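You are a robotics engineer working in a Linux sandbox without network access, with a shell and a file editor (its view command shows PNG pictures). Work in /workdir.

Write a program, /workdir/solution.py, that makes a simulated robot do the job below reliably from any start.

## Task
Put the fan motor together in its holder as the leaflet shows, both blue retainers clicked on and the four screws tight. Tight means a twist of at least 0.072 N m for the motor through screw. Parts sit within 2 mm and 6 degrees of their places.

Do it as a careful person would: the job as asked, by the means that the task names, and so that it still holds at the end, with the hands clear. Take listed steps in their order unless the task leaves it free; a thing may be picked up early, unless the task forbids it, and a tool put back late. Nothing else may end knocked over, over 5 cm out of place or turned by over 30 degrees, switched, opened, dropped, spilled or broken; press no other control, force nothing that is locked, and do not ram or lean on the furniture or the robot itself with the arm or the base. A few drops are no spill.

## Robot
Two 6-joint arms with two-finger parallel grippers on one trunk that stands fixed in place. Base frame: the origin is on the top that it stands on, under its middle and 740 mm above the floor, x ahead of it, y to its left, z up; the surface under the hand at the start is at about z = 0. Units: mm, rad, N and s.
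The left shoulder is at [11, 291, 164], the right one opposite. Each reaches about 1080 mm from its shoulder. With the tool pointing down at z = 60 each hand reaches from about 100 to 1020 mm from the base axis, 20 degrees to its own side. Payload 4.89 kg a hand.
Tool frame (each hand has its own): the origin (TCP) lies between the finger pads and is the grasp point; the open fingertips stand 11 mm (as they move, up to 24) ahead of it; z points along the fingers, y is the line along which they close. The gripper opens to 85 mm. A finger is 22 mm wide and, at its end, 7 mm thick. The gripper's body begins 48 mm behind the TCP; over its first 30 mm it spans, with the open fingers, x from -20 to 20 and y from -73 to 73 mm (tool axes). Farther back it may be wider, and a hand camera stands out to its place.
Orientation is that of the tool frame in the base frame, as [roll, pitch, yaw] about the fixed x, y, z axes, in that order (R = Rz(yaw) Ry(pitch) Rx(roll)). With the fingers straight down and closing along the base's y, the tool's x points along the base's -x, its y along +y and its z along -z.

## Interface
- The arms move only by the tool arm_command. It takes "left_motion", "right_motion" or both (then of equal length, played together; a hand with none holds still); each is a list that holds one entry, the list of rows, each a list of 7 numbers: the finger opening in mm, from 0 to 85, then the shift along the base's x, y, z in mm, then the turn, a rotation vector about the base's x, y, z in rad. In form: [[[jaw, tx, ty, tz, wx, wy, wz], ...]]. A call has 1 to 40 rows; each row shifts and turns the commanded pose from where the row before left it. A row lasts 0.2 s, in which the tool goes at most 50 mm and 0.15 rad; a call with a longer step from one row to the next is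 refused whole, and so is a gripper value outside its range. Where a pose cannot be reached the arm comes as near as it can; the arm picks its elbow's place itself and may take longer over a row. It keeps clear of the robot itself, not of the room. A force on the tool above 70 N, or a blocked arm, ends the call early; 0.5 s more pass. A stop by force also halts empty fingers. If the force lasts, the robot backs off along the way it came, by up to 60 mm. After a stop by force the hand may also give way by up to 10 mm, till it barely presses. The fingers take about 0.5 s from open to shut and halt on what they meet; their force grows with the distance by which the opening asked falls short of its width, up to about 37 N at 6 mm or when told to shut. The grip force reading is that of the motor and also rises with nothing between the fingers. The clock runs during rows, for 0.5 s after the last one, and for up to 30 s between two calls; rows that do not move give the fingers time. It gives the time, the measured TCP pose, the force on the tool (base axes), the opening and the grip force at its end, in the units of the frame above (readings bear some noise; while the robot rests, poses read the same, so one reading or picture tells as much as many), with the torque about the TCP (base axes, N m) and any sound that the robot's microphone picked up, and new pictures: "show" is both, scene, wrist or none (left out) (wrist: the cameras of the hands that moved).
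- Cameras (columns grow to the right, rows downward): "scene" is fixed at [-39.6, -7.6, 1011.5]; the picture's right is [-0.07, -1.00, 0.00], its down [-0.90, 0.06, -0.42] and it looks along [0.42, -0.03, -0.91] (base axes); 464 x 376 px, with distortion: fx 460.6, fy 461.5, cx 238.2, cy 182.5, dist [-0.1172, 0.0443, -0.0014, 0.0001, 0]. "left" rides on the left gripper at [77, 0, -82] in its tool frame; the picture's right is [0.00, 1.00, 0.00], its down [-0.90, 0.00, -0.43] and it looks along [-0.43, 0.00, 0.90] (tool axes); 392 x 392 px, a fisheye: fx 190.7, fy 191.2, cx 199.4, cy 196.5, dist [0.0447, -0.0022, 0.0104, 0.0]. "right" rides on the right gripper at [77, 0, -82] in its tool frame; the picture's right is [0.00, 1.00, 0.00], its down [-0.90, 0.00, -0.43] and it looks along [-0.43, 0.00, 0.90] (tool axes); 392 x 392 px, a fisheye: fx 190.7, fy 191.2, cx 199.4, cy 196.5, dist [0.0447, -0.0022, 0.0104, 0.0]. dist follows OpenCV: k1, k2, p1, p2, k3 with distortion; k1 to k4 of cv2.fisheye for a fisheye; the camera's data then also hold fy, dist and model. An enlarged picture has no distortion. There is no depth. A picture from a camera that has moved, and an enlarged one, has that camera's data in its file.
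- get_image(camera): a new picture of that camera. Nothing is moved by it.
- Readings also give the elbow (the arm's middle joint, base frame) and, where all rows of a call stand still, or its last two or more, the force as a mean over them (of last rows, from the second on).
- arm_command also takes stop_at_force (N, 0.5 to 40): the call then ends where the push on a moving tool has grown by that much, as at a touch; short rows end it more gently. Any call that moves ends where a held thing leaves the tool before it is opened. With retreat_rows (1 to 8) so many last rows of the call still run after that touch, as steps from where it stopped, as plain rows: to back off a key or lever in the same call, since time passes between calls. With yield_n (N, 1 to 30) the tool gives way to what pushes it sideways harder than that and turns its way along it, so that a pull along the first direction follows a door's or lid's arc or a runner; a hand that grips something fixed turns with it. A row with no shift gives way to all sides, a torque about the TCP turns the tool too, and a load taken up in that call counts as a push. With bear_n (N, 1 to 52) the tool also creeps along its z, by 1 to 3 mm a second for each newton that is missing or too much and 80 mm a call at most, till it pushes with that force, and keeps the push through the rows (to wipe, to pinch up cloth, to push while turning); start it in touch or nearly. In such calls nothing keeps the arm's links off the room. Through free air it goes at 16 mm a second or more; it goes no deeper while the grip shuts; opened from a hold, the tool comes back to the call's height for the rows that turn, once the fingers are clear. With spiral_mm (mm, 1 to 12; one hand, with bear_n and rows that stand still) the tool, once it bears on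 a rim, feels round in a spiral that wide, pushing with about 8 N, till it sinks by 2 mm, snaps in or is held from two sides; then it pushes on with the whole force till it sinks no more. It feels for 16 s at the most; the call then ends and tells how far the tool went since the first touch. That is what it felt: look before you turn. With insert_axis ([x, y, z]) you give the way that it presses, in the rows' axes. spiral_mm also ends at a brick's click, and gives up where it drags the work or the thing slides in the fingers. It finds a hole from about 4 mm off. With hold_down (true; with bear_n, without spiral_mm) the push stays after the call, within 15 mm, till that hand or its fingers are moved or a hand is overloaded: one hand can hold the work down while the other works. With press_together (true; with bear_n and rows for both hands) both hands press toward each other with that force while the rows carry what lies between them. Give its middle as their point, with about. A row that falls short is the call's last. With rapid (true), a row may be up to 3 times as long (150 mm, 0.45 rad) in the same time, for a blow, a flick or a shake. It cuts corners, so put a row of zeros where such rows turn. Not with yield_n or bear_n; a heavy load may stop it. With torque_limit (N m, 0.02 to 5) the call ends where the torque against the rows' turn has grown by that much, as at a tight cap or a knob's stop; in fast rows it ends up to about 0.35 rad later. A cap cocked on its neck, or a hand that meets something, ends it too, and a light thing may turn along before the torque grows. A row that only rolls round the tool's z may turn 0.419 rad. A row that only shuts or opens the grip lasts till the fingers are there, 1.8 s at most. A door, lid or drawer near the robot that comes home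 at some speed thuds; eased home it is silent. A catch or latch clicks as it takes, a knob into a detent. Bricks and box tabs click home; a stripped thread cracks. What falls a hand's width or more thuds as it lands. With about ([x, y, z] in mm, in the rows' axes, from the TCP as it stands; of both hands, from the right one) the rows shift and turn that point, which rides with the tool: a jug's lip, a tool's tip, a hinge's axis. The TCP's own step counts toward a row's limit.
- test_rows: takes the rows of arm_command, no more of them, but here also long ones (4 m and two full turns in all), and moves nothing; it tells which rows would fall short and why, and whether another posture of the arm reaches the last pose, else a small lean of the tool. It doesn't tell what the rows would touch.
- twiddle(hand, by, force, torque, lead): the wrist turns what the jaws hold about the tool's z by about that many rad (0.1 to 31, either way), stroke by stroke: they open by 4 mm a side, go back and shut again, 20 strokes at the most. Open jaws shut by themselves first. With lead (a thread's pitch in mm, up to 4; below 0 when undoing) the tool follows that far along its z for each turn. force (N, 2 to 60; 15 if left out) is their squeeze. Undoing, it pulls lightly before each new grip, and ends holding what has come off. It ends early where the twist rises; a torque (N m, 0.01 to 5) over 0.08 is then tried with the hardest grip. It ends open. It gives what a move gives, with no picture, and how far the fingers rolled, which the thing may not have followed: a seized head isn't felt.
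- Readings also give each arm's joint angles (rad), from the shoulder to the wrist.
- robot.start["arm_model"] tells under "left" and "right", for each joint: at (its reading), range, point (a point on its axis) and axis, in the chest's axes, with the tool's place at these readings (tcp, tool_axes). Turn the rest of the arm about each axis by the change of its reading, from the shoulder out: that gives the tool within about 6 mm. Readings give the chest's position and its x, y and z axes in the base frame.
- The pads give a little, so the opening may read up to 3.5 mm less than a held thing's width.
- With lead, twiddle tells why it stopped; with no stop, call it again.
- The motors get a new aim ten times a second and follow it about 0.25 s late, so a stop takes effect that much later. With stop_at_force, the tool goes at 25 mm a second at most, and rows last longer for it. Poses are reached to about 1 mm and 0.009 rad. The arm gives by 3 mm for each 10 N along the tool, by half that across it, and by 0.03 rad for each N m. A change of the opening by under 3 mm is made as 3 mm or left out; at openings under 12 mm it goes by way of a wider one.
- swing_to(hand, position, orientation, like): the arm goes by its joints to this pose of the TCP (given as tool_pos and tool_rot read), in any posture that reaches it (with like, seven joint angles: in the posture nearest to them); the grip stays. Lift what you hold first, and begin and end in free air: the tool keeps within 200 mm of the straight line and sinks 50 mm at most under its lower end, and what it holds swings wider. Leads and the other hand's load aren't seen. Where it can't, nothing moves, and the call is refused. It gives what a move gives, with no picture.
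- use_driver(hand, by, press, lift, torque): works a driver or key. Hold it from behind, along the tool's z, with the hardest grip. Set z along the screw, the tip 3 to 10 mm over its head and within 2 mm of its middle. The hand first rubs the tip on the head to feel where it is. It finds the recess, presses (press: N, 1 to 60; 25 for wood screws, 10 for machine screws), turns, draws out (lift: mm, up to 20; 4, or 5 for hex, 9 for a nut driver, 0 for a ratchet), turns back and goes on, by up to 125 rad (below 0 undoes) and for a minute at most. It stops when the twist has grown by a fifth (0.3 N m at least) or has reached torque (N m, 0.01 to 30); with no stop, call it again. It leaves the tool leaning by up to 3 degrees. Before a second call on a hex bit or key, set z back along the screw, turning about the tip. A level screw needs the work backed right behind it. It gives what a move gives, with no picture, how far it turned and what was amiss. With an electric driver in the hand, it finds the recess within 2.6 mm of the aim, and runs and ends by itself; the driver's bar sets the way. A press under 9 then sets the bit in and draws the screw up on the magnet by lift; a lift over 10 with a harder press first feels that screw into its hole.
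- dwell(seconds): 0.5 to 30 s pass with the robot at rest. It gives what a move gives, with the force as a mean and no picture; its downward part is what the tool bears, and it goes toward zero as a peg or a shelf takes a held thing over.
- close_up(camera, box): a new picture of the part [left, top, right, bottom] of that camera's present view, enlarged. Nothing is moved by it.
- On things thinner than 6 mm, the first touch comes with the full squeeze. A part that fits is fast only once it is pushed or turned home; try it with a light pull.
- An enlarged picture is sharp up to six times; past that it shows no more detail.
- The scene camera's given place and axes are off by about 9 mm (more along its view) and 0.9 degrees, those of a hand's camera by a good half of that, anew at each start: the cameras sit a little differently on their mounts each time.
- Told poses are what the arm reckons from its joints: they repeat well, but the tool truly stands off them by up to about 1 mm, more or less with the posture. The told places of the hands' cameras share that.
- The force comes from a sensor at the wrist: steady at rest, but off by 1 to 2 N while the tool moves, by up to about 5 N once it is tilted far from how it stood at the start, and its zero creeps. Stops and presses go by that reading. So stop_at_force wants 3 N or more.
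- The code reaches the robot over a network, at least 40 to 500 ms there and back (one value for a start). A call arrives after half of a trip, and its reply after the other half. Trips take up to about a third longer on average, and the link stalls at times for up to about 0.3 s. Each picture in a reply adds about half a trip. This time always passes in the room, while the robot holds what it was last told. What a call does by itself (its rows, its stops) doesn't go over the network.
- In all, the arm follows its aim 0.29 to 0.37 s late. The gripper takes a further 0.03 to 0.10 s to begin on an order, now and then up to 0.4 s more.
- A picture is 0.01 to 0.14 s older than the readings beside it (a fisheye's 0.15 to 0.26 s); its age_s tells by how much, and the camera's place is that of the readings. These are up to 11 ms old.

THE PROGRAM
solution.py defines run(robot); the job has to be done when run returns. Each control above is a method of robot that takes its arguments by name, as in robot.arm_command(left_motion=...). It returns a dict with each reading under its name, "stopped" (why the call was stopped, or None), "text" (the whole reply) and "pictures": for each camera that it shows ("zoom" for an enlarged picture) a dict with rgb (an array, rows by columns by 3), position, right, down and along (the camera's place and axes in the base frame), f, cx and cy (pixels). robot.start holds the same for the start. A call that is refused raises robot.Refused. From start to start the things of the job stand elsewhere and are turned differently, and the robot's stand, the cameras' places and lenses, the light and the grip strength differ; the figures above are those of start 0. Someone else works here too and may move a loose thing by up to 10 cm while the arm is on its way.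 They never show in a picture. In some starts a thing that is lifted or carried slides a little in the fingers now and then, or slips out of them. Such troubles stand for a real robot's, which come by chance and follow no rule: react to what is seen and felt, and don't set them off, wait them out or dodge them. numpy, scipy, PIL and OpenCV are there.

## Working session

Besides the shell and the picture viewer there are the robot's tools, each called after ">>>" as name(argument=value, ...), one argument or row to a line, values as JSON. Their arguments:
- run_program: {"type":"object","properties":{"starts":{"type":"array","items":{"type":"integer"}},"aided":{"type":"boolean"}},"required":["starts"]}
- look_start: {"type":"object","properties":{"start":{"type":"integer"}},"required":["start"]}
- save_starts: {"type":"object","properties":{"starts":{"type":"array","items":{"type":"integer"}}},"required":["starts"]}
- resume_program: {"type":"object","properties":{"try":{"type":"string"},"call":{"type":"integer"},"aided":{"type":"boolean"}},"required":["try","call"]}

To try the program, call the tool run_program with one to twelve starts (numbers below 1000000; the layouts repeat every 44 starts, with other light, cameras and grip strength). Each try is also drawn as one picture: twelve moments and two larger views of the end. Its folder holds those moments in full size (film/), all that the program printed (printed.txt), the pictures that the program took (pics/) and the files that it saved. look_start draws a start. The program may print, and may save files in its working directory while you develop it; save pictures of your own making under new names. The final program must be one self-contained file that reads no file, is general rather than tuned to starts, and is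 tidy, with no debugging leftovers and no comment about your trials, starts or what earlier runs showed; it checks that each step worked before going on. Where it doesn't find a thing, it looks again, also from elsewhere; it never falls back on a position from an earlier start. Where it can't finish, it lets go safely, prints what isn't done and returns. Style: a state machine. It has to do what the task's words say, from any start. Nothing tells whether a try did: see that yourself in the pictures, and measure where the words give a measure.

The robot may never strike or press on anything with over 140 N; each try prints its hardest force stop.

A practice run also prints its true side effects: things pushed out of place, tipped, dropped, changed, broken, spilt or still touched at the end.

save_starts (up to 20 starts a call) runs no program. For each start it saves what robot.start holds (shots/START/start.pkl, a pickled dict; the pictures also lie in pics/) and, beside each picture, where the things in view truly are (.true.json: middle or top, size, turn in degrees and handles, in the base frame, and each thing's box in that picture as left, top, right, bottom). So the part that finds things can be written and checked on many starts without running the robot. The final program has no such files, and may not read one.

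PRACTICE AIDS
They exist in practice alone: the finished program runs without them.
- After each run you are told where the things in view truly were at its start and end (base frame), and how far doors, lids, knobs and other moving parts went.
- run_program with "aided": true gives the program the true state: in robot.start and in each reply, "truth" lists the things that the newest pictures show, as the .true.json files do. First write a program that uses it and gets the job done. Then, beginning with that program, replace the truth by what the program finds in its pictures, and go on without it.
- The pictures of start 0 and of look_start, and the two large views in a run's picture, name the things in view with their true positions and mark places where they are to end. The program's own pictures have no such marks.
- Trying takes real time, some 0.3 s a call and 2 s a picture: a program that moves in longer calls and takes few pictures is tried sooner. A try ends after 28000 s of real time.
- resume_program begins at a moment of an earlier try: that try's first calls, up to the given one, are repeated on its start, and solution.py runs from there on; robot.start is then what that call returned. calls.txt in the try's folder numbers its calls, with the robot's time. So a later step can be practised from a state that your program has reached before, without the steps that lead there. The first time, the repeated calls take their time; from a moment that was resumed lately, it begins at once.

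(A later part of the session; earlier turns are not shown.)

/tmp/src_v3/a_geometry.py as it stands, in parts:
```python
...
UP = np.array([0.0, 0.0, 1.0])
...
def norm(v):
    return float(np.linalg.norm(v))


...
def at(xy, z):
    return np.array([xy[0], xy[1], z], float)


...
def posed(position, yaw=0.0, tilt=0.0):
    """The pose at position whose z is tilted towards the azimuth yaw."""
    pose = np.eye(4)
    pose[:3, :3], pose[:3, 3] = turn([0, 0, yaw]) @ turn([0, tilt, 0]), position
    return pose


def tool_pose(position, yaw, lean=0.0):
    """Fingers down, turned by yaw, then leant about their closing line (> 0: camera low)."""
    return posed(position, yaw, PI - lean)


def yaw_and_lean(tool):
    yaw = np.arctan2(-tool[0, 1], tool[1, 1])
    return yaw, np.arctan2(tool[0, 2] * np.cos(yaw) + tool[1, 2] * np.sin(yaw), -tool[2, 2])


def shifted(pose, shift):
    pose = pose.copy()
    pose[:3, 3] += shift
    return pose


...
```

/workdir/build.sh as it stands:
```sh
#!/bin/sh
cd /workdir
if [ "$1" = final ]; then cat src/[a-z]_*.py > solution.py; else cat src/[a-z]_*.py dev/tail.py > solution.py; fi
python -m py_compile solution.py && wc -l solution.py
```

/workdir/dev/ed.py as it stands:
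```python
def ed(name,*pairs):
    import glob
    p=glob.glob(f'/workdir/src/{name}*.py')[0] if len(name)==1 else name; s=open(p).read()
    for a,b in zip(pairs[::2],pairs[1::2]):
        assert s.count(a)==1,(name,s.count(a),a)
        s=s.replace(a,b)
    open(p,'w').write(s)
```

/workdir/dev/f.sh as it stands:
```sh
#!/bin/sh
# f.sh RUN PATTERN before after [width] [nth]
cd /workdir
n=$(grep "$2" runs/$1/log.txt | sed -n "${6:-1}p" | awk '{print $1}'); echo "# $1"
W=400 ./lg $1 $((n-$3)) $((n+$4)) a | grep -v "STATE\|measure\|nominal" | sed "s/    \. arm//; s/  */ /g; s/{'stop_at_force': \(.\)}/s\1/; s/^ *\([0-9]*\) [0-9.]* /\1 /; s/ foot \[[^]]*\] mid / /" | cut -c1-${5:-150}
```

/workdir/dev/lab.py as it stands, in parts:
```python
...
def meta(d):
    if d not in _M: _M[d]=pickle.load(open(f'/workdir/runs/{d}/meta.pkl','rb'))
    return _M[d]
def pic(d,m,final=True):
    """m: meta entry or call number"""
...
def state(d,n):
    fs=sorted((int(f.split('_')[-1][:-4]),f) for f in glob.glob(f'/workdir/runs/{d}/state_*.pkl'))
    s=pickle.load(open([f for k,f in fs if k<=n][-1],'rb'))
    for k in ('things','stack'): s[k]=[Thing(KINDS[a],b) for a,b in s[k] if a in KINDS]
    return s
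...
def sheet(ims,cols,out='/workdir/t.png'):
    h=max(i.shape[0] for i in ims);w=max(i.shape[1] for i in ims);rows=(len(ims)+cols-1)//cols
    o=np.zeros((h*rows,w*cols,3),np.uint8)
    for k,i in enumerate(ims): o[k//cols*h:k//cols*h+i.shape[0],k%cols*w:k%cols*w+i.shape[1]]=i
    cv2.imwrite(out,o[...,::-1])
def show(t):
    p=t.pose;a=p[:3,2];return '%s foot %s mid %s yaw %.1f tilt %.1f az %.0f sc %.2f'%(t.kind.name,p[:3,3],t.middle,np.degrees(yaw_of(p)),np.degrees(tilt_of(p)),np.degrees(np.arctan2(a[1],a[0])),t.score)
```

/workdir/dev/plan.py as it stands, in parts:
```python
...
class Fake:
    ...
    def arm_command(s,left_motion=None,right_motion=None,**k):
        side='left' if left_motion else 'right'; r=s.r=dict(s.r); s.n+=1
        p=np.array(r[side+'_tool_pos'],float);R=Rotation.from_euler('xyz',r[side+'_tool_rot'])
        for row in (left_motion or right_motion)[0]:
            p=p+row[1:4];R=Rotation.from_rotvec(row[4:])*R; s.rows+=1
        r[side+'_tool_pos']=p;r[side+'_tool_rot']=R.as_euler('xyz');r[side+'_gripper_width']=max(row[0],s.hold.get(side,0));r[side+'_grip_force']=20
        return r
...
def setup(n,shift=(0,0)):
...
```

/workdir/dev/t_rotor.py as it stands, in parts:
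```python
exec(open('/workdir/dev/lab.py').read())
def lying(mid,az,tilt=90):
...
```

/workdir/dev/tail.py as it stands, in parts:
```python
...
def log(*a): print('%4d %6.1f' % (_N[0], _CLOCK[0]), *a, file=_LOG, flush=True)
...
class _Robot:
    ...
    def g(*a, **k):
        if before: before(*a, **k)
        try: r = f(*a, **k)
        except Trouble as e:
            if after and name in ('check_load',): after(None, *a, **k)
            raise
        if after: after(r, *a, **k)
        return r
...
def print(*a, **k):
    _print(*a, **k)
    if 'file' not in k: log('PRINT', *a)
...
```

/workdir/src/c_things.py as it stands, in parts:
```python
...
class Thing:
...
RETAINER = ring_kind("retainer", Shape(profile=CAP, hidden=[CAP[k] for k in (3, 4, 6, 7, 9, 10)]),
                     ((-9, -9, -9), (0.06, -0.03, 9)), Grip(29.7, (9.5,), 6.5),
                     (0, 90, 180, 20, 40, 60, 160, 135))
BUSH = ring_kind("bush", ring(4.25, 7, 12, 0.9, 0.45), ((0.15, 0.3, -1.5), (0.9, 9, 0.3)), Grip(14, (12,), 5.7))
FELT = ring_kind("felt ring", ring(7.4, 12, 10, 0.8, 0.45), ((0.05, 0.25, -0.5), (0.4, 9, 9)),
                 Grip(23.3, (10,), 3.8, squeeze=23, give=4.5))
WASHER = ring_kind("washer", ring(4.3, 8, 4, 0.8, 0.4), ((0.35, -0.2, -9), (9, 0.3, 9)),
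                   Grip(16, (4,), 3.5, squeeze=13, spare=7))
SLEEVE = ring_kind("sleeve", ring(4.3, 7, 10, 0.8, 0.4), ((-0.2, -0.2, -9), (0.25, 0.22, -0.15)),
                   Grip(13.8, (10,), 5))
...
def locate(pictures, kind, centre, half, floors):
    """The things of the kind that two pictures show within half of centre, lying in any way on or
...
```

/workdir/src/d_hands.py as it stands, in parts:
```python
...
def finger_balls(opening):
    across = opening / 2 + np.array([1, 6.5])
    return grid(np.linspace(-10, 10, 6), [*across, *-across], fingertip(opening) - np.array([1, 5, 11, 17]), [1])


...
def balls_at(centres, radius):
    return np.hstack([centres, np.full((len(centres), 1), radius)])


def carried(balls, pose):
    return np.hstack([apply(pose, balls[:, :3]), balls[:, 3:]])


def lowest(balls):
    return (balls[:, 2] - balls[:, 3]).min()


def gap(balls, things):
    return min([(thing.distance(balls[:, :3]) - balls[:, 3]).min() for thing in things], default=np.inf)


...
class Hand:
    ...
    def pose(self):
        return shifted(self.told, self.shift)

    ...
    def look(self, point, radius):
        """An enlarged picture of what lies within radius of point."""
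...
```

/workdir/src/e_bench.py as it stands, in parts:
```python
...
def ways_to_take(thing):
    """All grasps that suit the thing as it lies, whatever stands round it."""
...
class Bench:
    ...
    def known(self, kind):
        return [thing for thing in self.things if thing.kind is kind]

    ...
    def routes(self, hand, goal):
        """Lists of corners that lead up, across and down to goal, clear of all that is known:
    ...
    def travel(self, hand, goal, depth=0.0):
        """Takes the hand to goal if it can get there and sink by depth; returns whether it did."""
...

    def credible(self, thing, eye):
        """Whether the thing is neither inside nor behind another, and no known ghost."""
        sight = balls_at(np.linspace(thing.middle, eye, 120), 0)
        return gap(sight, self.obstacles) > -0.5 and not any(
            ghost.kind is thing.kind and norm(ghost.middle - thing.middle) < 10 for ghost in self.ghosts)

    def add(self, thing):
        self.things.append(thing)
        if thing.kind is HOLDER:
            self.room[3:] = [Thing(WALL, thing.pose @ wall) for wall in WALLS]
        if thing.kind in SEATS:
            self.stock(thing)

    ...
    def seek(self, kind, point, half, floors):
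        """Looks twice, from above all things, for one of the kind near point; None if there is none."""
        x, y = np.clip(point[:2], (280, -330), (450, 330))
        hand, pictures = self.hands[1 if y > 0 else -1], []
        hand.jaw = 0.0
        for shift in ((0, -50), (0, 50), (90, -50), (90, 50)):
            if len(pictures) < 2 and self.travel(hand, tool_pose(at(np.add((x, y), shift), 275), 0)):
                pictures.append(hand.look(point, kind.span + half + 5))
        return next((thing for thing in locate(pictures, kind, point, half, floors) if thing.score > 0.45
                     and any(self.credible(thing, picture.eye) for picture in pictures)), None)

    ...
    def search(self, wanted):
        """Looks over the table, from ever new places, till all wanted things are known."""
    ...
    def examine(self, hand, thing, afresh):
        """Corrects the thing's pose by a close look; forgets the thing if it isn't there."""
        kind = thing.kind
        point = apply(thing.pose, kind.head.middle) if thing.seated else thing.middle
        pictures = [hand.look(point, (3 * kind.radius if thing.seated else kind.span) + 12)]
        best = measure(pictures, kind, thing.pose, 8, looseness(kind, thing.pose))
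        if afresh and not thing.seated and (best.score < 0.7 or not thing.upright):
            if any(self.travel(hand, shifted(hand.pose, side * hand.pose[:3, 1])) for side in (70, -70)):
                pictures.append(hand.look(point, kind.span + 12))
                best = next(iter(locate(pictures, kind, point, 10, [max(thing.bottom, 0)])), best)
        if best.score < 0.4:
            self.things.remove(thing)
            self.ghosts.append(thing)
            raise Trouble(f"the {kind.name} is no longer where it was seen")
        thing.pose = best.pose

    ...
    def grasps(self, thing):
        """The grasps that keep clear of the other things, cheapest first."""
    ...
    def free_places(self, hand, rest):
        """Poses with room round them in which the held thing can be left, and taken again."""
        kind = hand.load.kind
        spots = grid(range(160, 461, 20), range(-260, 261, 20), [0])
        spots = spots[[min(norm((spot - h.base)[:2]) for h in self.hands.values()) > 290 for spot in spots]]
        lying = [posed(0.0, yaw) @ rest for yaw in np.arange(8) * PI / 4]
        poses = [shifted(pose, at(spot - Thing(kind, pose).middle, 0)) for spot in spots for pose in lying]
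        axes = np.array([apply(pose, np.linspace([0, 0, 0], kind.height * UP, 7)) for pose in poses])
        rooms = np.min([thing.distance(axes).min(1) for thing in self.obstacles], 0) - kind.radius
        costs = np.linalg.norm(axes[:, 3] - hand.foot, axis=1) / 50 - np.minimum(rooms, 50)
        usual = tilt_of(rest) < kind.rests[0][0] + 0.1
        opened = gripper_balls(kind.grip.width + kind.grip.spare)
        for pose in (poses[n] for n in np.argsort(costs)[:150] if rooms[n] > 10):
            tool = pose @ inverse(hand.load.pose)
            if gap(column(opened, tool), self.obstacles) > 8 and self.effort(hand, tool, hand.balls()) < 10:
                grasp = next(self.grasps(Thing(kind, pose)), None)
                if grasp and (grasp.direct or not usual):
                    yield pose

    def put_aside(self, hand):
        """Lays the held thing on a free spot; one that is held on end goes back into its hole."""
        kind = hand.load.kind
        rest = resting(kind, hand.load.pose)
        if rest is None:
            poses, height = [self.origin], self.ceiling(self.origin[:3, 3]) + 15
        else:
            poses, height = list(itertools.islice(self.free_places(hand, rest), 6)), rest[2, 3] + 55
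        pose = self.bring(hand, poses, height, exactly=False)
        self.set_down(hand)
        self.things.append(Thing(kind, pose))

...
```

```bash
cd /workdir && cat > dev/t_edge.py <<'E'
exec(open('/workdir/dev/plan.py').read().split('def trial')[0])
f,job,b=setup(8)
b.things=[t for t in b.things if not t.kind.grip]
for kind in (RETAINER,FELT,BUSH,SLEEVE,WASHER):
  for tilt in (86,88,90,92,94,97)+((176,180) if kind is RETAINER else ()):
    out=[]
    for dz in (-0.8,0,0.8):
        p=posed([0,0,0],np.radians(-44),np.radians(tilt)); t=Thing(kind,p)
        z=kind.radius if tilt<150 else kind.height/2
        t.pose=shifted(p,np.array([241,-163,z+dz])-t.middle)
        w=list(ways_to_take(t)); g=next(b.grasps(t),None)
        out.append('%4d %s'%(len(w),'NONE' if not g else 'c%.0f l%.0f a%.0f x%.1f'%(g.cost,np.degrees(yaw_and_lean(g.tool)[1]),np.degrees(np.arccos(-g.held[2,2])),g.held[0,3])))
    print(kind.name,tilt,' | '.join(out),flush=True)
E
OMP_NUM_THREADS=1 python dev/t_edge.py
```

```text
retainer 86   38 c39 l-41 a45 x9.1 |   40 c39 l-41 a45 x11.3 |   42 c39 l-41 a45 x8.4
retainer 88   38 c39 l-43 a45 x8.8 |   40 c39 l-43 a45 x11.0 |   42 c39 l-43 a45 x8.1
retainer 90   38 c39 l-45 a45 x8.6 |   40 c39 l-45 a45 x10.6 |   42 c38 l-45 a45 x11.2
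retainer 92   34 c39 l-47 a45 x8.3 |   36 c39 l-47 a45 x10.3 |   36 c39 l-47 a45 x10.8
retainer 94   14 c39 l-49 a45 x8.0 |   16 c39 l-49 a45 x9.9 |   18 c39 l-49 a45 x10.5
retainer 97   14 c39 l-52 a45 x8.7 |   16 c39 l-52 a45 x9.4 |   18 c38 l-52 a45 x10.0
retainer 176  455 c42 l-57 a120 x-2.0 |  518 c40 l-57 a120 x-1.4 |  582 c40 l-56 a120 x-0.6
retainer 180  504 c41 l-60 a120 x-2.6 |  624 c40 l-60 a120 x-1.9 |  648 c40 l-60 a120 x-0.5
felt ring 86   30 c40 l-41 a45 x7.3 |   30 c39 l-41 a45 x7.8 |   36 c38 l-41 a45 x8.3
felt ring 88   28 c40 l-43 a45 x6.9 |   32 c40 l-43 a45 x7.5 |   34 c39 l-43 a45 x8.0
felt ring 90   28 c41 l-45 a45 x6.5 |   32 c40 l-45 a45 x7.1 |   36 c39 l-45 a45 x7.7
felt ring 92   26 c41 l-47 a45 x7.6 |   30 c40 l-47 a45 x6.7 |   32 c39 l-47 a45 x7.3
felt ring 94    8 c41 l-49 a45 x7.1 |   10 c40 l-49 a45 x7.7 |   12 c40 l-49 a45 x7.0
felt ring 97    8 c42 l-52 a45 x6.4 |   10 c40 l-52 a45 x7.0 |   14 c40 l-52 a45 x7.7
bush 86   14 c48 l-56 a30 x-0.4 |   18 c46 l-41 a45 x5.0 |   22 c44 l-41 a45 x5.5
bush 88   12 c51 l-58 a30 x0.0 |   20 c47 l-43 a45 x4.5 |   22 c45 l-43 a45 x5.0
bush 90   12 c53 l-45 a45 x1.4 |   20 c47 l-45 a45 x4.0 |   24 c46 l-45 a45 x4.5
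bush 92   10 c54 l-47 a45 x2.9 |   16 c48 l-47 a45 x3.5 |   20 c47 l-47 a45 x4.1
bush 94    2 c54 l-49 a45 x2.4 |    2 c50 l-49 a45 x3.0 |    4 c48 l-49 a45 x3.6
bush 97    2 c52 l-52 a45 x1.7 |    4 c51 l-52 a45 x2.3 |    4 c50 l-52 a45 x2.9
sleeve 86    6 c49 l-56 a30 x-0.5 |    8 c47 l-56 a30 x0.1 |   14 c46 l-56 a30 x0.8
sleeve 88    6 c52 l-58 a30 x-0.9 |   10 c51 l-58 a30 x-0.2 |   14 c50 l-58 a30 x0.4
sleeve 90   10 c56 l-60 a30 x-1.3 |   12 c54 l-60 a30 x-0.6 |   14 c51 l-45 a45 x4.1
sleeve 92    8 NONE |   10 c59 l-47 a45 x3.1 |   12 c52 l-47 a45 x3.7
sleeve 94    0 NONE |    2 c59 l-49 a45 x2.6 |    2 c52 l-49 a45 x3.2
sleeve 97    0 NONE |    2 c58 l-52 a45 x2.0 |    2 c52 l-52 a45 x2.6
washer 86   26 c38 l-41 a45 x-1.3 |   28 c38 l-41 a45 x-1.2 |   32 c38 l-41 a45 x-1.2
washer 88   26 c38 l-43 a45 x-1.4 |   28 c38 l-43 a45 x-1.2 |   32 c38 l-43 a45 x-1.2
washer 90   28 c38 l-45 a45 x-1.5 |   32 c38 l-45 a45 x-1.2 |   36 c38 l-45 a45 x-1.2
washer 92   30 c38 l-47 a45 x-1.7 |   32 c38 l-47 a45 x-1.2 |   36 c38 l-47 a45 x-1.2
washer 94   14 c39 l-49 a45 x-1.8 |   16 c38 l-49 a45 x-1.2 |   18 c38 l-49 a45 x-1.2
washer 97   14 c40 l-52 a45 x-2.0 |   16 c38 l-52 a45 x-1.3 |   16 c38 l-52 a45 x-1.2
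```

```bash
cd /workdir && cat > /tmp/v.py <<'E'
exec(open('/workdir/dev/plan.py').read().split('def trial')[0])
f,job,b=setup(8)
s=state('029_start52',1215)
b.things,b.stack=s['things'],s['stack']
for t in b.things: print(show(t))
t=b.known(RETAINER)[0]
def put(side,pose):
    f.r[side+'_tool_pos']=pose[:3,3];f.r[side+'_tool_rot']=Rotation.from_matrix(pose[:3,:3]).as_euler('xyz');f.r[side+'_gripper_width']=38.9
    for h in b.hands.values(): h.reply=f.r
put('left',b.hands[1].park);put('right',tool_pose([206.4,-225.6,84.5],np.radians(136),np.radians(45)))
print(len(list(ways_to_take(t))))
for g in b.grasps(t):
    g.hand.jaw=38.7
    height = max(t.top + 25, 60) - lowest(carried(finger_balls(29.7), g.tool))
    print(g.hand.side,'%.0f'%g.cost,g.tool[:3,3],np.degrees(yaw_and_lean(g.tool)),len(list(b.routes(g.hand,shifted(g.tool,height*UP)))))
E
OMP_NUM_THREADS=1 python /tmp/v.py 2>&1 | cut -c1-160
```

```text
holder foot [320.76 -25.3    0.  ] mid [320.76 -25.3   17.5 ] yaw 0.3 tilt 0.0 az 0 sc 1.00
leaflet foot [540.36 -24.27   0.  ] mid [633.28 -23.92 132.7 ] yaw 0.2 tilt 35.0 az 0 sc 1.00
driver stand foot [ 420.88 -385.81    0.  ] mid [ 420.88 -385.81   35.  ] yaw -0.0 tilt 0.0 az 0 sc 1.00
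screw block foot [ 410.36 -235.64    0.  ] mid [ 410.36 -235.64   16.  ] yaw 0.0 tilt 0.0 az 0 sc 1.00
rotor stand foot [406.37 219.71   0.  ] mid [406.37 219.71  20.  ] yaw 0.0 tilt 0.0 az 0 sc 1.00
batten foot [ 305.26 -310.57    0.  ] mid [ 305.26 -310.57    4.5 ] yaw -0.0 tilt 0.0 az 0 sc 1.00
retainer foot [ 237.17 -159.5    15.03] mid [ 241.14 -163.31   14.84] yaw 136.2 tilt 92.0 az -44 sc 1.00
34
```

```bash
cd /workdir && W=260 ./lg 029_start151 0 700 | grep -v "nominal\|measure\|locate retainer \[\]\|STATE\|load\|grasp\|examined\|lowered\|sighted" | sed 's/  */ /g; s/ foot \[[^]]*\] mid / /' | cut -c1-170 | head -n 90
```

```text
 28 27.0 found holder [325.12 77.94 17.5 ] yaw 0.0 tilt 0.0 sc 0.78
 39 55.3 calibrated left [-0.32 -2.79 -8.91] [ 3.48 -1.7 2.55] bias [-1.09 0.55 0. ] holder [319.56 74.66] 0.14238792763694097
 50 81.0 calibrated right [-5.7 -4.8 -5.24] [-0.97 2.35 3.05] bias [0.22 0.25 0. ] holder [319.47 74.62] 0.06545653472731174
 55 94.0 leaflet ['leaflet [627.59 29.93 132.7 ] yaw 0.4 tilt 35.0 sc 0.85']
 63 109.4 locate driver stand ['0.75 t0 a0 [ 419. -285. 35.]', '0.75 t0 a0 [ 419. -285. 35.]']
 63 109.4 seek driver stand [ 418.89 -285.98 35. ] -> driver stand [ 419.5 -284.84 35. ] yaw 0.1 tilt 0.0 sc 0.75 
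 63 109.4 found driver stand [ 419.5 -284.84 35. ] yaw 0.1 tilt 0.0 sc 0.75
 63 109.4 found screw block [ 408.93 -135.51 16. ] yaw 0.1 tilt 0.0 sc 0.96
 63 109.4 found rotor stand [404.44 319.38 20. ] yaw 0.0 tilt 0.0 sc 0.97
 63 109.4 found batten [ 303.71 -210.82 4.5 ] yaw 0.0 tilt 0.0 sc 0.93
 63 109.4 found stator [280.26 256.81 21. ] yaw 69.7 tilt 0.0 sc 0.77
 63 109.4 found front end shield [272.79 400.66 17.5 ] yaw 46.4 tilt 0.0 sc 0.86
 63 109.4 found rear end shield [168.89 3.49 17. ] yaw 8.4 tilt 0.0 sc 0.73
 71 138.4 locate rotor ['0.51 t90 a-109 [469. 56. 17.]', '0.46 t88 a-108 [469. 56. 20.]', '0.44 t90 a-107 [469. 56. 21.]']
 71 138.4 seek rotor [468.72 56.38 17.04] -> rotor [468.82 55.94 17.28] yaw -115.6 tilt 89.8 sc 0.51 | TRUE [469.0, 56.0, 17.0] yaw -19.0 tilt 90 z [0.0, 35.0] d=[-0.18 -
 71 138.4 found rotor [468.82 55.94 17.28] yaw -115.6 tilt 89.8 sc 0.51
 79 155.0 locate retainer ['0.73 t0 a0 [328. -71. 6.]', '0.73 t0 a0 [328. -71. 6.]', '0.63 t13 a158 [328. -71. 8.]']
 79 155.0 seek retainer [328.55 -69.85 5.5 ] -> retainer [328.49 -70.5 5.5 ] yaw 0.0 tilt 0.0 sc 0.73 | TRUE [329.0, -69.0, 5.0] yaw 44.0 tilt 0 z [0.0, 11.0] d=[-0.51 -1
 79 155.0 found retainer [328.49 -70.5 5.5 ] yaw 0.0 tilt 0.0 sc 0.73
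 79 155.0 found felt ring [212.96 166.02 5. ] yaw 0.0 tilt 0.0 sc 0.87
 79 155.0 found felt ring [ 494.2 -139.56 5. ] yaw 0.0 tilt 0.0 sc 0.85
 79 155.0 found washer [ 186.7 -153.8 2. ] yaw 0.0 tilt 0.0 sc 0.90
 79 155.0 found washer [ 321.67 -247.12 2. ] yaw 0.0 tilt 0.0 sc 0.85
 79 155.0 found bush [337.28 189.22 6. ] yaw 0.0 tilt 0.0 sc 0.87
 79 155.0 found bush [ 288.5 -250.75 6. ] yaw 0.0 tilt 0.0 sc 0.84
 79 155.0 found sleeve [422.81 -49.35 5. ] yaw 0.0 tilt 0.0 sc 0.81
 157 291.3 locate retainer ['0.33 t0 a0 [ 522. -272. 6.]']
 157 291.3 seek retainer [ 518.82 -270.51 5.5 ] -> None | TRUE [519.0, -270.0, 5.0] yaw 24.0 tilt 0 z [0.0, 11.0] d=[-0.18 -0.51 0.5 ]
 163 320.0 locate retainer ['0.70 t0 a0 [329. -70. 6.]', '0.69 t0 a0 [329. -70. 6.]', '0.50 t158 a70 [329. -71. 8.]']
 163 320.0 seek retainer [344.08 -77.08 15.74] -> None | TRUE [329.0, -69.0, 5.0] yaw 44.0 tilt 0 z [0.0, 11.0] d=[15.08 -8.08 10.74]
 182 358.8 calibrated left [-0.22 -0.98 -8.91] [ 8.98 -2.64 6.36] bias [-1.09 0.55 0. ] holder [319.7 74.83] -0.09646979214540882
 193 386.5 calibrated right [-5.41 -4.46 -5.46] [-0.05 1.2 4.23] bias [0.22 0.25 0. ] holder [319.45 74.65] -0.03199335106005998
 199 394.8 locate rear end shield ['0.68 t0 a0 [170. 4. 17.]', '0.67 t0 a0 [170. 4. 17.]']
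 343 654.3 seek retainer [ 18.16 -26.35 15.74] -> None | TRUE [329.0, -69.0, 5.0] yaw 44.0 tilt 0 z [0.0, 11.0] d=[-310.84 42.65 10.74]
 385 710.9 locate retainer ['0.38 t0 a0 [ 518. -271. 6.]', '0.24 t131 a-24 [ 509. -268. 25.]', '0.23 t58 a168 [ 512. -269. 26.]']
 385 710.9 seek retainer [ 519.19 -271.14 5.5 ] -> None | TRUE [519.0, -270.0, 5.0] yaw 24.0 tilt 0 z [0.0, 11.0] d=[ 0.19 -1.14 0.5 ]
 508 953.6 locate rotor ['0.62 t90 a-109 [469. 55. 17.]', '0.55 t90 a-109 [469. 55. 17.]', '0.49 t97 a-109 [470. 58. 13.]']
```

```bash
cd /workdir && for r in 52 56 9 146; do dev/f.sh 029_start$r "felt ring is not where" 4 1 170; done; dev/f.sh 029_start146 "rotor slipped" 3 1 170;  dev/f.sh 029_start146 "retainer slipped" 4 0 170; dev/f.sh 029_start142 "screw is not where" 4 0 170
```

```text
# 029_start52
869 r 9 s5 [ 304.7 -271.5 39.8] [-0. -0.] F [-0.7 0. -0.5] w 32.4 g 0.1 
870 r 7 s4 [ 304.5 -271.4 30.3] [-0. -0.] F [-1. -0.3 0.1] w 32.4 g 0.1 
871 r 2 [ 304.5 -271.4 30.3] [-0. -0.] F [-0.7 -0.1 -0.1] w 23.0 g 0.0 
872 r 7 [ 304.3 -271.6 85.4] [-0. -0.] F [-0.7 -0.3 -0.9] w 23.8 g 0.0 
873 follow 0.11 [ 1.28 0.02 30.33]
873 load gone
873 PRINT pick: the felt ring is not where the fingers took it
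874 r 2 [ 304.3 -271.6 85.2] [-0. -0.] F [-0.9 0.3 -0.9] w 0.0 g 27.3 
# 029_start56
728 r 9 s5 [ 430.3 -114.8 40.2] [15. 0.] F [ 0.4 -0.7 -0.4] w 32.6 g 0.0 
729 r 7 s4 [ 430.2 -115.5 30.6] [15. 0.] F [ 0.6 -0.5 -1.1] w 32.6 g 0.0 
730 r 2 [ 430.2 -115.5 30.6] [15. 0.] F [ 0.9 -0.4 -1. ] w 23.3 g 0.1 
731 r 7 [ 429.9 -115.7 84.1] [15. 0.] F [ 1. -0.2 -0.8] w 23.3 g 0.0 
732 follow 0.07 [ 0.8 0.21 30.61]
732 load gone
732 PRINT pick: the felt ring is not where the fingers took it
733 r 2 [ 430. -115.7 85.2] [15. 0.] F [ 1. -0.4 -1.1] w 31.1 g 0.0 
# 029_start9
155 l 9 s5 [380.7 100.2 40.8] [90. -0.] F [0.9 0.4 1.7] w 32.8 g 0.1 
156 l 7 s4 [380.7 100. 30.6] [90. -0.] F [ 0.4 -0.4 0.9] w 32.8 g 0.1 
157 l 2 [380.7 100. 30.5] [90. -0.] F [ 0.8 -0.4 0.9] w 22.9 g 0.0 
158 l 7 [380.7 99.9 83. ] [90. -0.] F [ 0.9 -0.3 0. ] w 22.9 g 0.0 
159 follow 0.07 [ 0.17 0.13 30.5 ]
159 load gone
159 PRINT pick: the felt ring is not where the fingers took it
160 l 2 [380.7 99.9 82.9] [90. -0.] F [0.9 0.1 0.1] w 30.8 g 0.1 
# 029_start146
702 l 9 s5 [491.2 -53.4 40. ] [15. 0.] F [-1.1 0.3 0.2] w 31.9 g 0.0 
703 l 7 s4 [489.8 -53.6 30.4] [15. 0.] F [-0.2 -0.2 0.9] w 31.9 g 0.1 
704 l 2 [489.8 -53.6 30.4] [15. 0.] F [-0.4 0.8 1. ] w 22.7 g 0.0 
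705 l 7 [489.9 -53.5 83.4] [15. 0.] F [-0.5 0. 0.3] w 22.7 g 0.1 
706 follow 0.15 [-2.35 0.11 30.39]
706 load gone
706 PRINT pick: the felt ring is not where the fingers took it
707 l 2 [489.9 -53.6 83.2] [15. 0.] F [-0.7 -0.1 0.3] w 30.8 g 0.1 
# 029_start146
308 l 6 s5 [508.2 302.2 55.9] [14. 0.] F [-0.2 0.9 0.3] w 24.4 g 0.1 
309 l 13 s4 [508.1 302.2 37.2] [14. 0.] F [-0.7 0.7 1.4] w 24.4 g 0.1 
310 l 2 [508.1 302.1 37.3] [14. 0.] F [-1. 0.1 0.8] w 8.1 g 39.0 
311 l 6 [508.5 302.3 84.5] [14. -0.] F [ 0.6 -0.1 0.3] w 0.0 g 27.5 the held thing left the tool 
311 PRINT pick: the rotor slipped out of the left hand
312 l 2 [508.5 302.3 84.3] [14. -0.] F [ 0.5 -0.1 0.4] w 0.0 g 27.8 
# 029_start146
787 l 2 [ 262.4 -293.1 26.7] [180. -0.] F [-0.4 0.2 0.6] w 29.1 g 39.2 
788 l 7 [ 262.1 -293. 83.5] [180. -0.] F [-0.5 -0.4 0.8] w 29.1 g 38.8 
789 load left in tool [-0.05 0.02 26.69] retainer [ 263.63 -292.15 62.31] yaw 179.9 tilt 0.1 sc 0.75 | TRUE [263.0, -293.0, 62.0] yaw -176.0 tilt 0 z [57.0, 67.0] d=[0.63
791 l 16 [ 283.3 -151.4 83.8] [180. 0.] F [0.5 0.2 0.8] w 0.0 g 30.8 the held thing left the tool 
791 PRINT place: the retainer slipped out of the left hand
# 029_start142
454 r 24 [ 385.3 -184.1 123.3] [-118. -0.] F [ 0.5 -0.6 -0.2] w 8.7 g 41.1 
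456 r 14 [345. -50.4 248.2] [-118. 0.] F [ 0.5 -0.6 -0.6] w 8.7 g 40.7 
457 follow 0.39 [-0.19 0.52 68.89]
457 load right in tool [ 0.07 0.19 68.89] screw [344.78 -50.5 205.31] yaw -117.7 tilt 0.2 sc 0.55 | TRUE [345.0, -50.0, 206.0] yaw 152.0 tilt 1 z [180.0, 232.0] d=[-0.22 
457 PRINT place: the screw is not where the fingers took it
```

```bash
cd /workdir && cat > /tmp/felt.py <<'E'
import glob,re
for d in sorted(glob.glob('/workdir/runs/02[789]_*')):
    L=open(d+'/log.txt').read().split('\n'); out=[]; st=''
    for i,l in enumerate(L):
        if '== STATE' in l: st=l
        if 'nominal' in l and 'PICK' in st and 'felt' in st:
            mv=[m for m in L[i-4:i] if '. arm' in m][-2:]
            wg=['%s/%s'%re.search(r'w (\S+) g (\S+)',m).groups() for m in mv]
            res=[m for m in L[i:i+3] if ' load ' in m][0]
            out.append(' '.join(wg)+(' GONE' if 'gone' in res else ' z%s'%re.search(r'in tool \[([^]]*)\]',res).group(1).split()[2]))
    print(d.split('/')[-1],' | '.join(out))
E
python /tmp/felt.py
```

```text
027_start44 23.5/2.2 23.5/1.5 z30.73 | 23.5/1.4 23.5/1.7 z31.18
027_start46 23.5/1.4 23.5/1.6 z29.68 | 23.2/2.2 23.2/2.2 z30.55
027_start47 
027_start48 23.0/1.3 23.0/0.9 z30.65 | 23.0/2.1 23.0/1.8 z30.34
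027_start50 23.8/1.0 23.8/1.0 z30.42 | 23.1/2.3 23.1/1.7 z30.5
027_start52 23.0/1.5 23.0/1.7 z30.6
027_start56 
027_start57 23.7/1.1 23.7/0.8 z30.53 | 23.1/1.6 23.1/1.9 z30.32
027_start58 23.2/1.3 23.2/1.2 z29.5 | 23.6/1.5 23.6/1.6 z30.87
027_start9 23.2/1.5 23.2/2.1 z30.31
028_start47 23.7/0.8 23.7/0.7 z30.6 | 23.2/0.9 23.2/1.4 z30.48
028_start52 23.0/1.8 23.0/1.4 z30.46
028_start56 23.7/1.4 23.7/2.1 z29.85
028_start60 23.6/1.7 23.2/1.3 z30.87 | 23.2/0.9 23.2/1.6 z30.47 | 23.6/1.1 23.6/1.1 z31.13
028_start61 23.6/2.1 23.6/1.3 z31.03 | 23.2/1.0 23.2/1.9 z30.41
028_start63 23.2/1.2 23.2/1.3 z31.24 | 23.7/1.2 23.7/1.1 z30.77
028_start89 23.1/1.2 23.1/1.6 z30.59 | 22.9/3.2 22.9/3.5 z25.97 | 23.1/2.1 23.1/1.8 z30.54
028_start9 23.2/1.6 23.2/1.8 z30.84
028_start93 23.5/0.8 23.5/1.5 z30.73 | 23.3/1.4 23.3/1.6 z29.86
028_start98 23.5/1.3 23.5/1.5 z29.74 | 23.5/0.8 23.5/0.5 z30.37
029_start134 23.7/1.6 23.7/1.6 z30.91 | 23.2/1.2 23.2/1.4 z30.41
029_start137 23.5/1.4 23.5/0.7 z30.51 | 23.1/1.8 23.1/1.6 z29.58
029_start142 23.5/1.4 23.5/0.8 z29.65 | 23.5/0.7 23.5/1.2 z31.39
029_start146 23.2/0.9 23.2/1.5 z30.01 | 22.7/0.0 22.7/0.1 GONE | 23.2/0.9 23.2/0.4 z30.91
029_start151 23.2/1.2 23.2/1.7 z30.77 | 23.2/2.6 23.2/2.5 z30.75
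029_start52 23.0/1.2 23.0/1.5 z30.6 | 23.0/0.0 23.8/0.0 GONE | 23.0/0.5 23.0/0.7 z30.37
029_start56 23.3/1.8 23.3/2.4 z30.34 | 23.3/0.1 23.3/0.0 GONE | 23.3/0.8 23.3/1.4 z29.98
029_start60 23.6/1.6 23.2/1.9 z30.29 | 23.6/1.7 23.6/2.1 z30.54
029_start9 22.9/0.0 22.9/0.0 GONE | 23.2/1.6 23.2/1.1 z30.04 | 22.3/3.9 22.3/4.2 z27.02 | 23.2/0.1 23.2/0.2 z30.44
029_start96 22.8/1.2 23.2/0.9 z29.74 | 23.7/1.0 23.7/1.1 z30.11
```

```bash
cd /workdir && cat > /tmp/v.py <<'E'
exec(open('/workdir/dev/lab.py').read())
ims=[]
for d,n in (('029_start52',873),('029_start56',732),('029_start9',159),('029_start146',706)):
    M=meta(d);i=[q['n'] for q in M].index(n)
    for m in M[i-1:i+2]:
        p=pic(d,m)
        print(d,m['n'],m['who'],[(t['centre'],t['tilt'],t.get('size')) for t in m['truth'] if 'felt' in t['name'] and norm(np.subtract(t['centre'],m['point']))<120])
        ims.append(cv2.resize(np.uint8(p.rgb),(260,260)))
sheet(ims,6)
E
python /tmp/v.py; for r in "52 862 870" "56 720 729" "9 148 156" "146 695 703"; do set -- $r; W=250 ./lg 029_start$1 $2 $3 | grep "examined\|grasp" | sed 's/  */ /g; s/ foot \[[^]]*\] mid / /'| cut -c1-200; done
```

```text
029_start52 866 examine [([304.0, -271.0, 5.0], 0, [23.0, 23.0, 10.0])]
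029_start52 873 check_load [([304.0, -271.0, 5.0], 0, [23.0, 23.0, 10.0])]
029_start52 877 examine [([304.0, -271.0, 5.0], 0, [23.0, 23.0, 10.0])]
029_start56 725 examine [([430.0, -115.0, 5.0], 0, [23.0, 23.0, 10.0])]
029_start56 732 check_load [([430.0, -116.0, 5.0], 0, [23.0, 23.0, 10.0])]
029_start56 738 examine [([430.0, -116.0, 5.0], 0, [23.0, 23.0, 10.0])]
029_start9 152 examine [([381.0, 100.0, 5.0], 0, [23.0, 23.0, 10.0])]
029_start9 159 check_load [([309.0, 148.0, 5.0], 0, [23.0, 23.0, 10.0])]
029_start9 165 examine [([309.0, 148.0, 5.0], 0, [23.0, 23.0, 10.0])]
029_start146 699 examine [([491.0, -54.0, 5.0], 0, [23.0, 23.0, 10.0])]
029_start146 706 check_load [([482.0, -125.0, 5.0], 0, [23.0, 23.0, 10.0])]
029_start146 712 examine [([482.0, -125.0, 5.0], 0, [23.0, 23.0, 10.0])]
 865 2000.7 grasp right [ 303.83 -271.79 30.37] [-0. 0.] held [ 0. 0. 30.37] 
 866 2000.7 examined felt ring [ 304.66 -271.25 5. ] yaw 0.0 tilt 0.0 sc 0.91 | TRUE [304.0, -271.0, 5.0] yaw 92.0 tilt 0 z [0.0, 10.0] d=[ 0.66 -0.25 0. ]
 868 2005.1 grasp right [ 304.66 -271.25 30.37] [-0. 0.] held [ 0. 0. 30.37] 
 724 1690.2 grasp right [ 429.96 -114.87 30.37] [15. 0.] held [ 0. 0. 30.37] 
 725 1690.2 examined felt ring [ 430.24 -115.17 5. ] yaw 0.0 tilt 0.0 sc 0.86 | TRUE [430.0, -115.0, 5.0] yaw -74.0 tilt 0 z [0.0, 10.0] d=[ 0.24 -0.17 0. ]
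 727 1694.5 grasp right [ 430.24 -115.17 30.37] [15. 0.] held [ 0. 0. 30.37] 
 151 268.2 grasp left [379.13 100.85 30.37] [90. 0.] held [ 0. 0. 30.37] 
 152 268.2 examined felt ring [380.99 100.31 5. ] yaw 0.0 tilt 0.0 sc 0.86 | TRUE [381.0, 100.0, 5.0] yaw 69.0 tilt 0 z [0.0, 10.0] d=[-0.01 0.31 0. ]
 154 271.2 grasp left [380.99 100.31 30.37] [90. 0.] held [ 0. 0. 30.37] 
 698 1457.2 grasp left [492.17 -52.51 30.37] [15. 0.] held [ 0. 0. 30.37] 
 699 1457.2 examined felt ring [492.26 -52.58 5. ] yaw 0.0 tilt 0.0 sc 0.83 | TRUE [491.0, -54.0, 5.0] yaw -175.0 tilt 0 z [0.0, 10.0] d=[1.26 1.42 0. ]
 701 1461.1 grasp left [492.26 -52.58 30.37] [15. 0.] held [ 0. 0. 30.37] 
```

View /workdir/t.png

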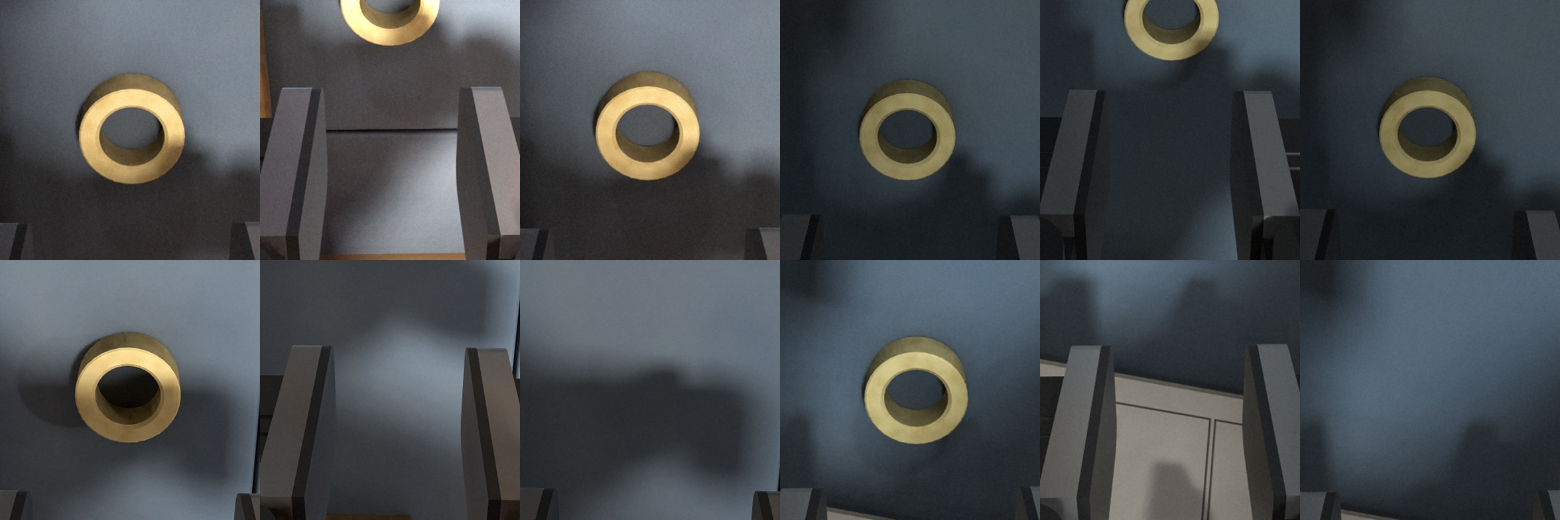

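```bash
cd /workdir && ls runs | wc -l; for d in runs/02[1-9]_*; do s=$(grep "PRINT.*\(slipped\|not where the fingers\)" $d/log.txt | sed 's/.*PRINT //; s/ slipped out of the / OUT /; s/ is not where the fingers took it/ SLID/; s/ hand//; s/: the / /' | tr '\n' ';'); e=$(grep "END done" $d/log.txt | awk '{print $5}'); echo "$(basename $d | sed s/start//) [$e] $s"; done | awk '{printf "%s | ", $0} END {print ""}' | fold -w 4000
```

```text
87
021_0 [0]  | 021_1 [6]  | 022_0 [17]  | 022_1 [5]  | 022_2 [0]  | 022_3 [0]  | 023_0 [6]  | 023_1 [16] pick felt ring SLID;pick felt ring SLID;pick felt ring SLID;pick felt ring SLID; | 023_10 [14]  | 023_11 [15]  | 023_2 [18] pick felt ring SLID; | 023_3 [3]  | 023_4 [9]  | 023_5 []  | 023_6 [9]  | 023_7 [8] pick washer SLID;pick washer SLID;pick washer SLID; | 023_8 [8]  | 023_9 [3]  | 024_0 []  | 025_44 [4]  | 025_45 [18]  | 025_47 [0] put_aside front end shield OUT right; | 025_50 [17] pick retainer SLID;place retainer SLID;pick retainer SLID;place retainer SLID; | 025_52 [8]  | 025_54 [18]  | 025_55 [18] place rear end shield SLID;pick front end shield OUT right; | 025_57 [18]  | 025_59 [18] pick front end shield OUT left; | 025_9 [3]  | 026_44 []  | 027_44 [18]  | 027_46 [18]  | 027_47 [0]  | 027_48 [18]  | 027_50 [18]  | 027_52 [8]  | 027_56 [0]  | 027_57 [18]  | 027_58 [18]  | 027_9 [14] pick rotor SLID;place rotor SLID;put_aside rotor OUT left;place screw SLID;place screw SLID; | 028_47 [18] place rear end shield SLID;place rear end shield SLID;place stator OUT left;pick rotor OUT left; | 028_52 [6] place rotor SLID;place rotor SLID; | 028_56 [6] place bush OUT right;pick retainer OUT left;pick rotor OUT left; | 028_60 [9] pick felt ring SLID;place felt ring SLID;place front end shield OUT right; | 028_61 [18] pick rotor SLID;place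 rotor SLID; | 028_63 [18]  | 028_89 [18] pick felt ring OUT right; | 028_9 [13] pick rear end shield OUT right;pick rotor SLID;place rotor SLID;place screw SLID; | 028_93 [18] place front end shield OUT right; | 028_98 [18]  | 029_134 [18]  | 029_137 [18]  | 029_142 [18] place screw SLID; | 029_146 [18] pick rotor OUT left;pick felt ring SLID;place retainer OUT left; | 029_151 [18]  | 029_52 [17] pick felt ring SLID;place retainer OUT left; | 029_56 [18] pick felt ring SLID; | 029_60 [18]  | 029_9 [18] pick felt ring SLID; | 029_96 [18]  | grep: runs/024_start0/log.txt: No such file or directory
grep: runs/024_start0/log.txt: No such file or directory
grep: runs/026_start44/log.txt: No such file or directory
grep: runs/026_start44/log.txt: No such file or directory
```

```bash
cd /workdir && for r in 025_start47 025_start55 025_start59 028_start60 028_start93; do dev/f.sh $r "front end shield slipped" 4 0 150 | grep -v "  test"; done; dev/f.sh 028_start47 "stator slipped" 3 0 150 | grep -v "  test"; dev/f.sh 028_start9 "rear end shield slipped" 3 0 150
```

```text
# 025_start47
136 load right in tool [-0.38 0.11 50.24] front end shield [222.1 311.14 50.67] yaw 90.0 tilt 0.4 sc 0.79 | TRUE [222.0, 311.0, 51.0] yaw 90.0 tilt 0 
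138 r 10 [240.1 180. 104.9] [90. -0.] F [ 0.3 0.1 -1. ] w 28.8 g 38.7 
139 r 10 s5 [240.2 180.2 65.1] [90. -0.] F [ 0.2 0. -0.8] w 28.8 g 38.6 
140 r 14 s4 [240.4 180.7 59.3] [90. -0.] F [-0.2 -1. 2.2] w 0.0 g 29.2 the held thing left the tool 
140 PRINT put_aside: the front end shield slipped out of the right hand
# 025_start55
956 r 8 [283.2 409.3 83.6] [-38. -0.] F [ 0. -0.3 0.6] w 38.1 g 0.1 
956 grasp right [283.29 409.27 50.29] [-37.63 0. ] held [ 0. 0. 50.29] 
957 r 4 s5 [283.4 409.3 64.7] [-38. -0.] F [0.2 0. 0.6] w 38.1 g 0.1 
958 r 10 s4 [283.3 409.6 51.1] [-38. -0.] F [-0.5 -0.1 0.5] w 38.1 g 0.1 
959 r 2 [283.3 409.6 51.2] [-38. 0.] F [-0.1 0. 0.9] w 28.8 g 45.2 
960 r 5 [283.6 409.4 83.2] [-38. 0.] F [-0.3 0.1 0.1] w 0.0 g 36.4 the held thing left the tool 
960 PRINT pick: the front end shield slipped out of the right hand
# 025_start59
415 l 8 [ 81.3 100.9 84.7] [-19. -45.] F [ 1.2 0.6 -2.2] w 38.2 g 0.1 
415 grasp left [ 80.81 100.59 50.69] [-19.23 -45. ] held [-28.2 0. 43.49] INDIRECT
416 l 4 s5 [ 81.6 100.1 65. ] [-19. -45.] F [ 1.4 0.8 -1.9] w 38.2 g 0.2 
417 l 10 s4 [ 81.6 100. 50.6] [-19. -45.] F [ 1. 0.9 -1.9] w 38.2 g 0.2 
418 l 2 [81.6 99.9 50.7] [-19. -45.] F [ 1.4 0.7 -1.4] w 28.8 g 38.0 
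419 l 5 [ 81.6 100.1 84.4] [-19. -45.] F [ 1.2 0.5 -1.9] w 0.0 g 30.1 the held thing left the tool 
419 PRINT pick: the front end shield slipped out of the left hand
# 028_start60
528 r 2 [224.8 387.1 50.2] [-163. 0.] F [-1. 0.8 1.4] w 28.9 g 42.0 
529 r 5 [224.8 386.5 82.7] [-163. 0.] F [-0.8 0.3 -0.6] w 28.9 g 42.1 
530 load right in tool [ 0.51 -0.26 50.2 ] front end shield [224.98 387.09 50. ] yaw 17.2 tilt 0.4 sc 0.88 | TRUE [225.0, 387.0, 50.0] yaw 107.0 tilt 
532 r 23 [224.6 386.8 244. ] [-163. -0.] F [ 0.2 0.3 -0.5] w 0.0 g 33.9 the held thing left the tool thud 
532 PRINT place: the front end shield slipped out of the right hand
# 028_start93
430 r 2 [240.6 332.4 50.5] [93. -0.] F [-0.5 -1.2 1.2] w 28.8 g 37.6 
431 r 5 [240.8 332.1 84.1] [93. -0.] F [ 0. -0.4 -1.4] w 28.8 g 38.0 
432 load right in tool [ 0.42 0.01 50.54] front end shield [240.75 331.68 51.06] yaw 3.2 tilt 0.1 sc 0.83 | TRUE [240.0, 332.0, 51.0] yaw 3.0 tilt 0 z
434 r 21 [240.5 332.5 177.5] [93. 0.] F [-0.4 -0.6 0.6] w 0.0 g 30.4 the held thing left the tool 
434 PRINT place: the front end shield slipped out of the right hand
# 028_start47
451 l 7 [343.2 107.6 85. ] [-1. -0.] F [-0.2 0.3 -5.3] w 62.1 g 38.6 
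452 load left in tool [-0.09 0.11 34.84] stator [343. 107.89 71.16] yaw -1.0 tilt 0.1 sc 0.89 | TRUE [343.0, 107.0, 71.0] yaw 179.0 tilt 0 z [50.0, 92
454 l 13 [335. 92.8 134.3] [-1. 0.] F [ 0.3 0.3 -0.6] w 0.0 g 31.3 the held thing left the tool 
454 PRINT place: the stator slipped out of the left hand
# 028_start9
116 r 8 s5 [469.5 -98.5 44.9] [127. -0.] F [ 0.9 -0.5 0. ] w 38.0 g 0.0 
117 r 10 s4 [469.5 -98.5 30. ] [127. -0.] F [ 0.3 -0.3 -0.2] w 38.0 g 0.1 
118 r 2 [469.5 -98.5 30.2] [127. -0.] F [ 0.6 -0.1 -0.2] w 28.8 g 42.8 
119 r 7 [469.3 -98.6 83.3] [127. -0.] F [ 0.3 -0.2 -0.6] w 0.0 g 34.5 the held thing left the tool 
119 PRINT pick: the rear end shield slipped out of the right hand
```

```bash
cd /workdir && cat > /tmp/e.py <<'E'
exec(open('/workdir/dev/ed.py').read())
ed('e','''            if any(self.travel(hand, shifted(hand.pose, side * hand.pose[:3, 1])) for side in (70, -70)):
                pictures.append(hand.look(point, kind.span + 12))
                best = next(iter(locate(pictures, kind, point, 10, [max(thing.bottom, 0)])), best)
''','''            back = shifted(hand.pose, -100 * at(hand.pose[:3, 2], 0))    # leaning fingers would hide it
            if any(self.travel(hand, shifted(back, side * back[:3, 1])) for side in (70, -70)):
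                pictures.append(hand.look(point, kind.span + 12))
                found = locate(pictures, kind, point, 10, [max(thing.bottom, 0)])
                best = found[0] if found and found[0].score > 0.4 else best
''',
'''        """Poses with room round them in which the held thing can be left, and taken again."""''',
'''        """Poses with room round them in which the held thing can be left, each with the grasp
        that takes it again."""''',
'''                    yield pose

    def put_aside''','''                    yield grasp, pose

    def put_aside''',
'''            poses, height = list(itertools.islice(self.free_places(hand, rest), 6)), rest[2, 3] + 55
''','''            places = sorted(itertools.islice(self.free_places(hand, rest), 12), key=lambda pair: pair[0])
            poses, height = [pose for _, pose in places[:5]], rest[2, 3] + 55
''',
'''        for shift in ((0, -50), (0, 50), (90, -50), (90, 50)):
            if len(pictures) < 2 and self.travel(hand, tool_pose(at(np.add((x, y), shift), 275), 0)):
                pictures.append(hand.look(point, kind.span + half + 5))
''','''        posts = [tool_pose([x + ahead, y + aside, 275], 0)
                 for ahead, aside in ((0, -50), (0, 50), (0, -130), (0, 130), (90, -50), (90, 50))]
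        for post in sorted(posts, key=lambda post: self.hidden(point, (post @ hand.lens_pose)[:3, 3], 8)):
            if len(pictures) < 2 and self.travel(hand, post):
                pictures.append(hand.look(point, kind.span + half + 5))
''',
'''    def credible(self, thing, eye):
        """Whether the thing is neither inside nor behind another, and no known ghost."""
        sight = balls_at(np.linspace(thing.middle, eye, 120), 0)
        return gap(sight, self.obstacles) > -0.5 and not any(
''','''    def hidden(self, point, eye, margin=-0.5):
        return gap(balls_at(np.linspace(point, eye, 120), margin), self.obstacles) < 0

    def credible(self, thing, eye):
        """Whether the thing is neither inside nor behind another, and no known ghost."""
        return not self.hidden(thing.middle, eye) and not any(
''')
ed('c','squeeze=23, give','squeeze=22.85, give')
E
python /tmp/e.py && ./build.sh && (OMP_NUM_THREADS=1 timeout 550 python dev/plan.py 0 3 > /tmp/p16.txt 2>&1 & OMP_NUM_THREADS=1 timeout 550 python dev/plan.py 15 18 > /tmp/p8.txt 2>&1; wait; tail -n 30 /tmp/p16.txt /tmp/p8.txt | cut -c1-250)
```

```text
1814 solution.py
==> /tmp/p16.txt <==
0 (0, 0) h=[320. -25.] t=87 rows=3288 ['IND retainer x-3 l-45 r[ 156. -300.]']
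3 (0, 0) h=[270. -25.] t=169 rows=3821 ['IND sleeve x1 l15 r[85. 93.]', 'IND washer x-8 l-45 r[ 153. -318.]', 'IND bush x-3 l-45 r[ 194. -437.]']

==> /tmp/p8.txt <==
15 (0, 0) h=[270. -25.] t=82 rows=3453 ['IND front end shield x-1 l-15 r[ 71. 104.]']
18 (0, 0) h=[270.  75.] t=71 rows=3287 ['post(-1, 400, -450)']
```

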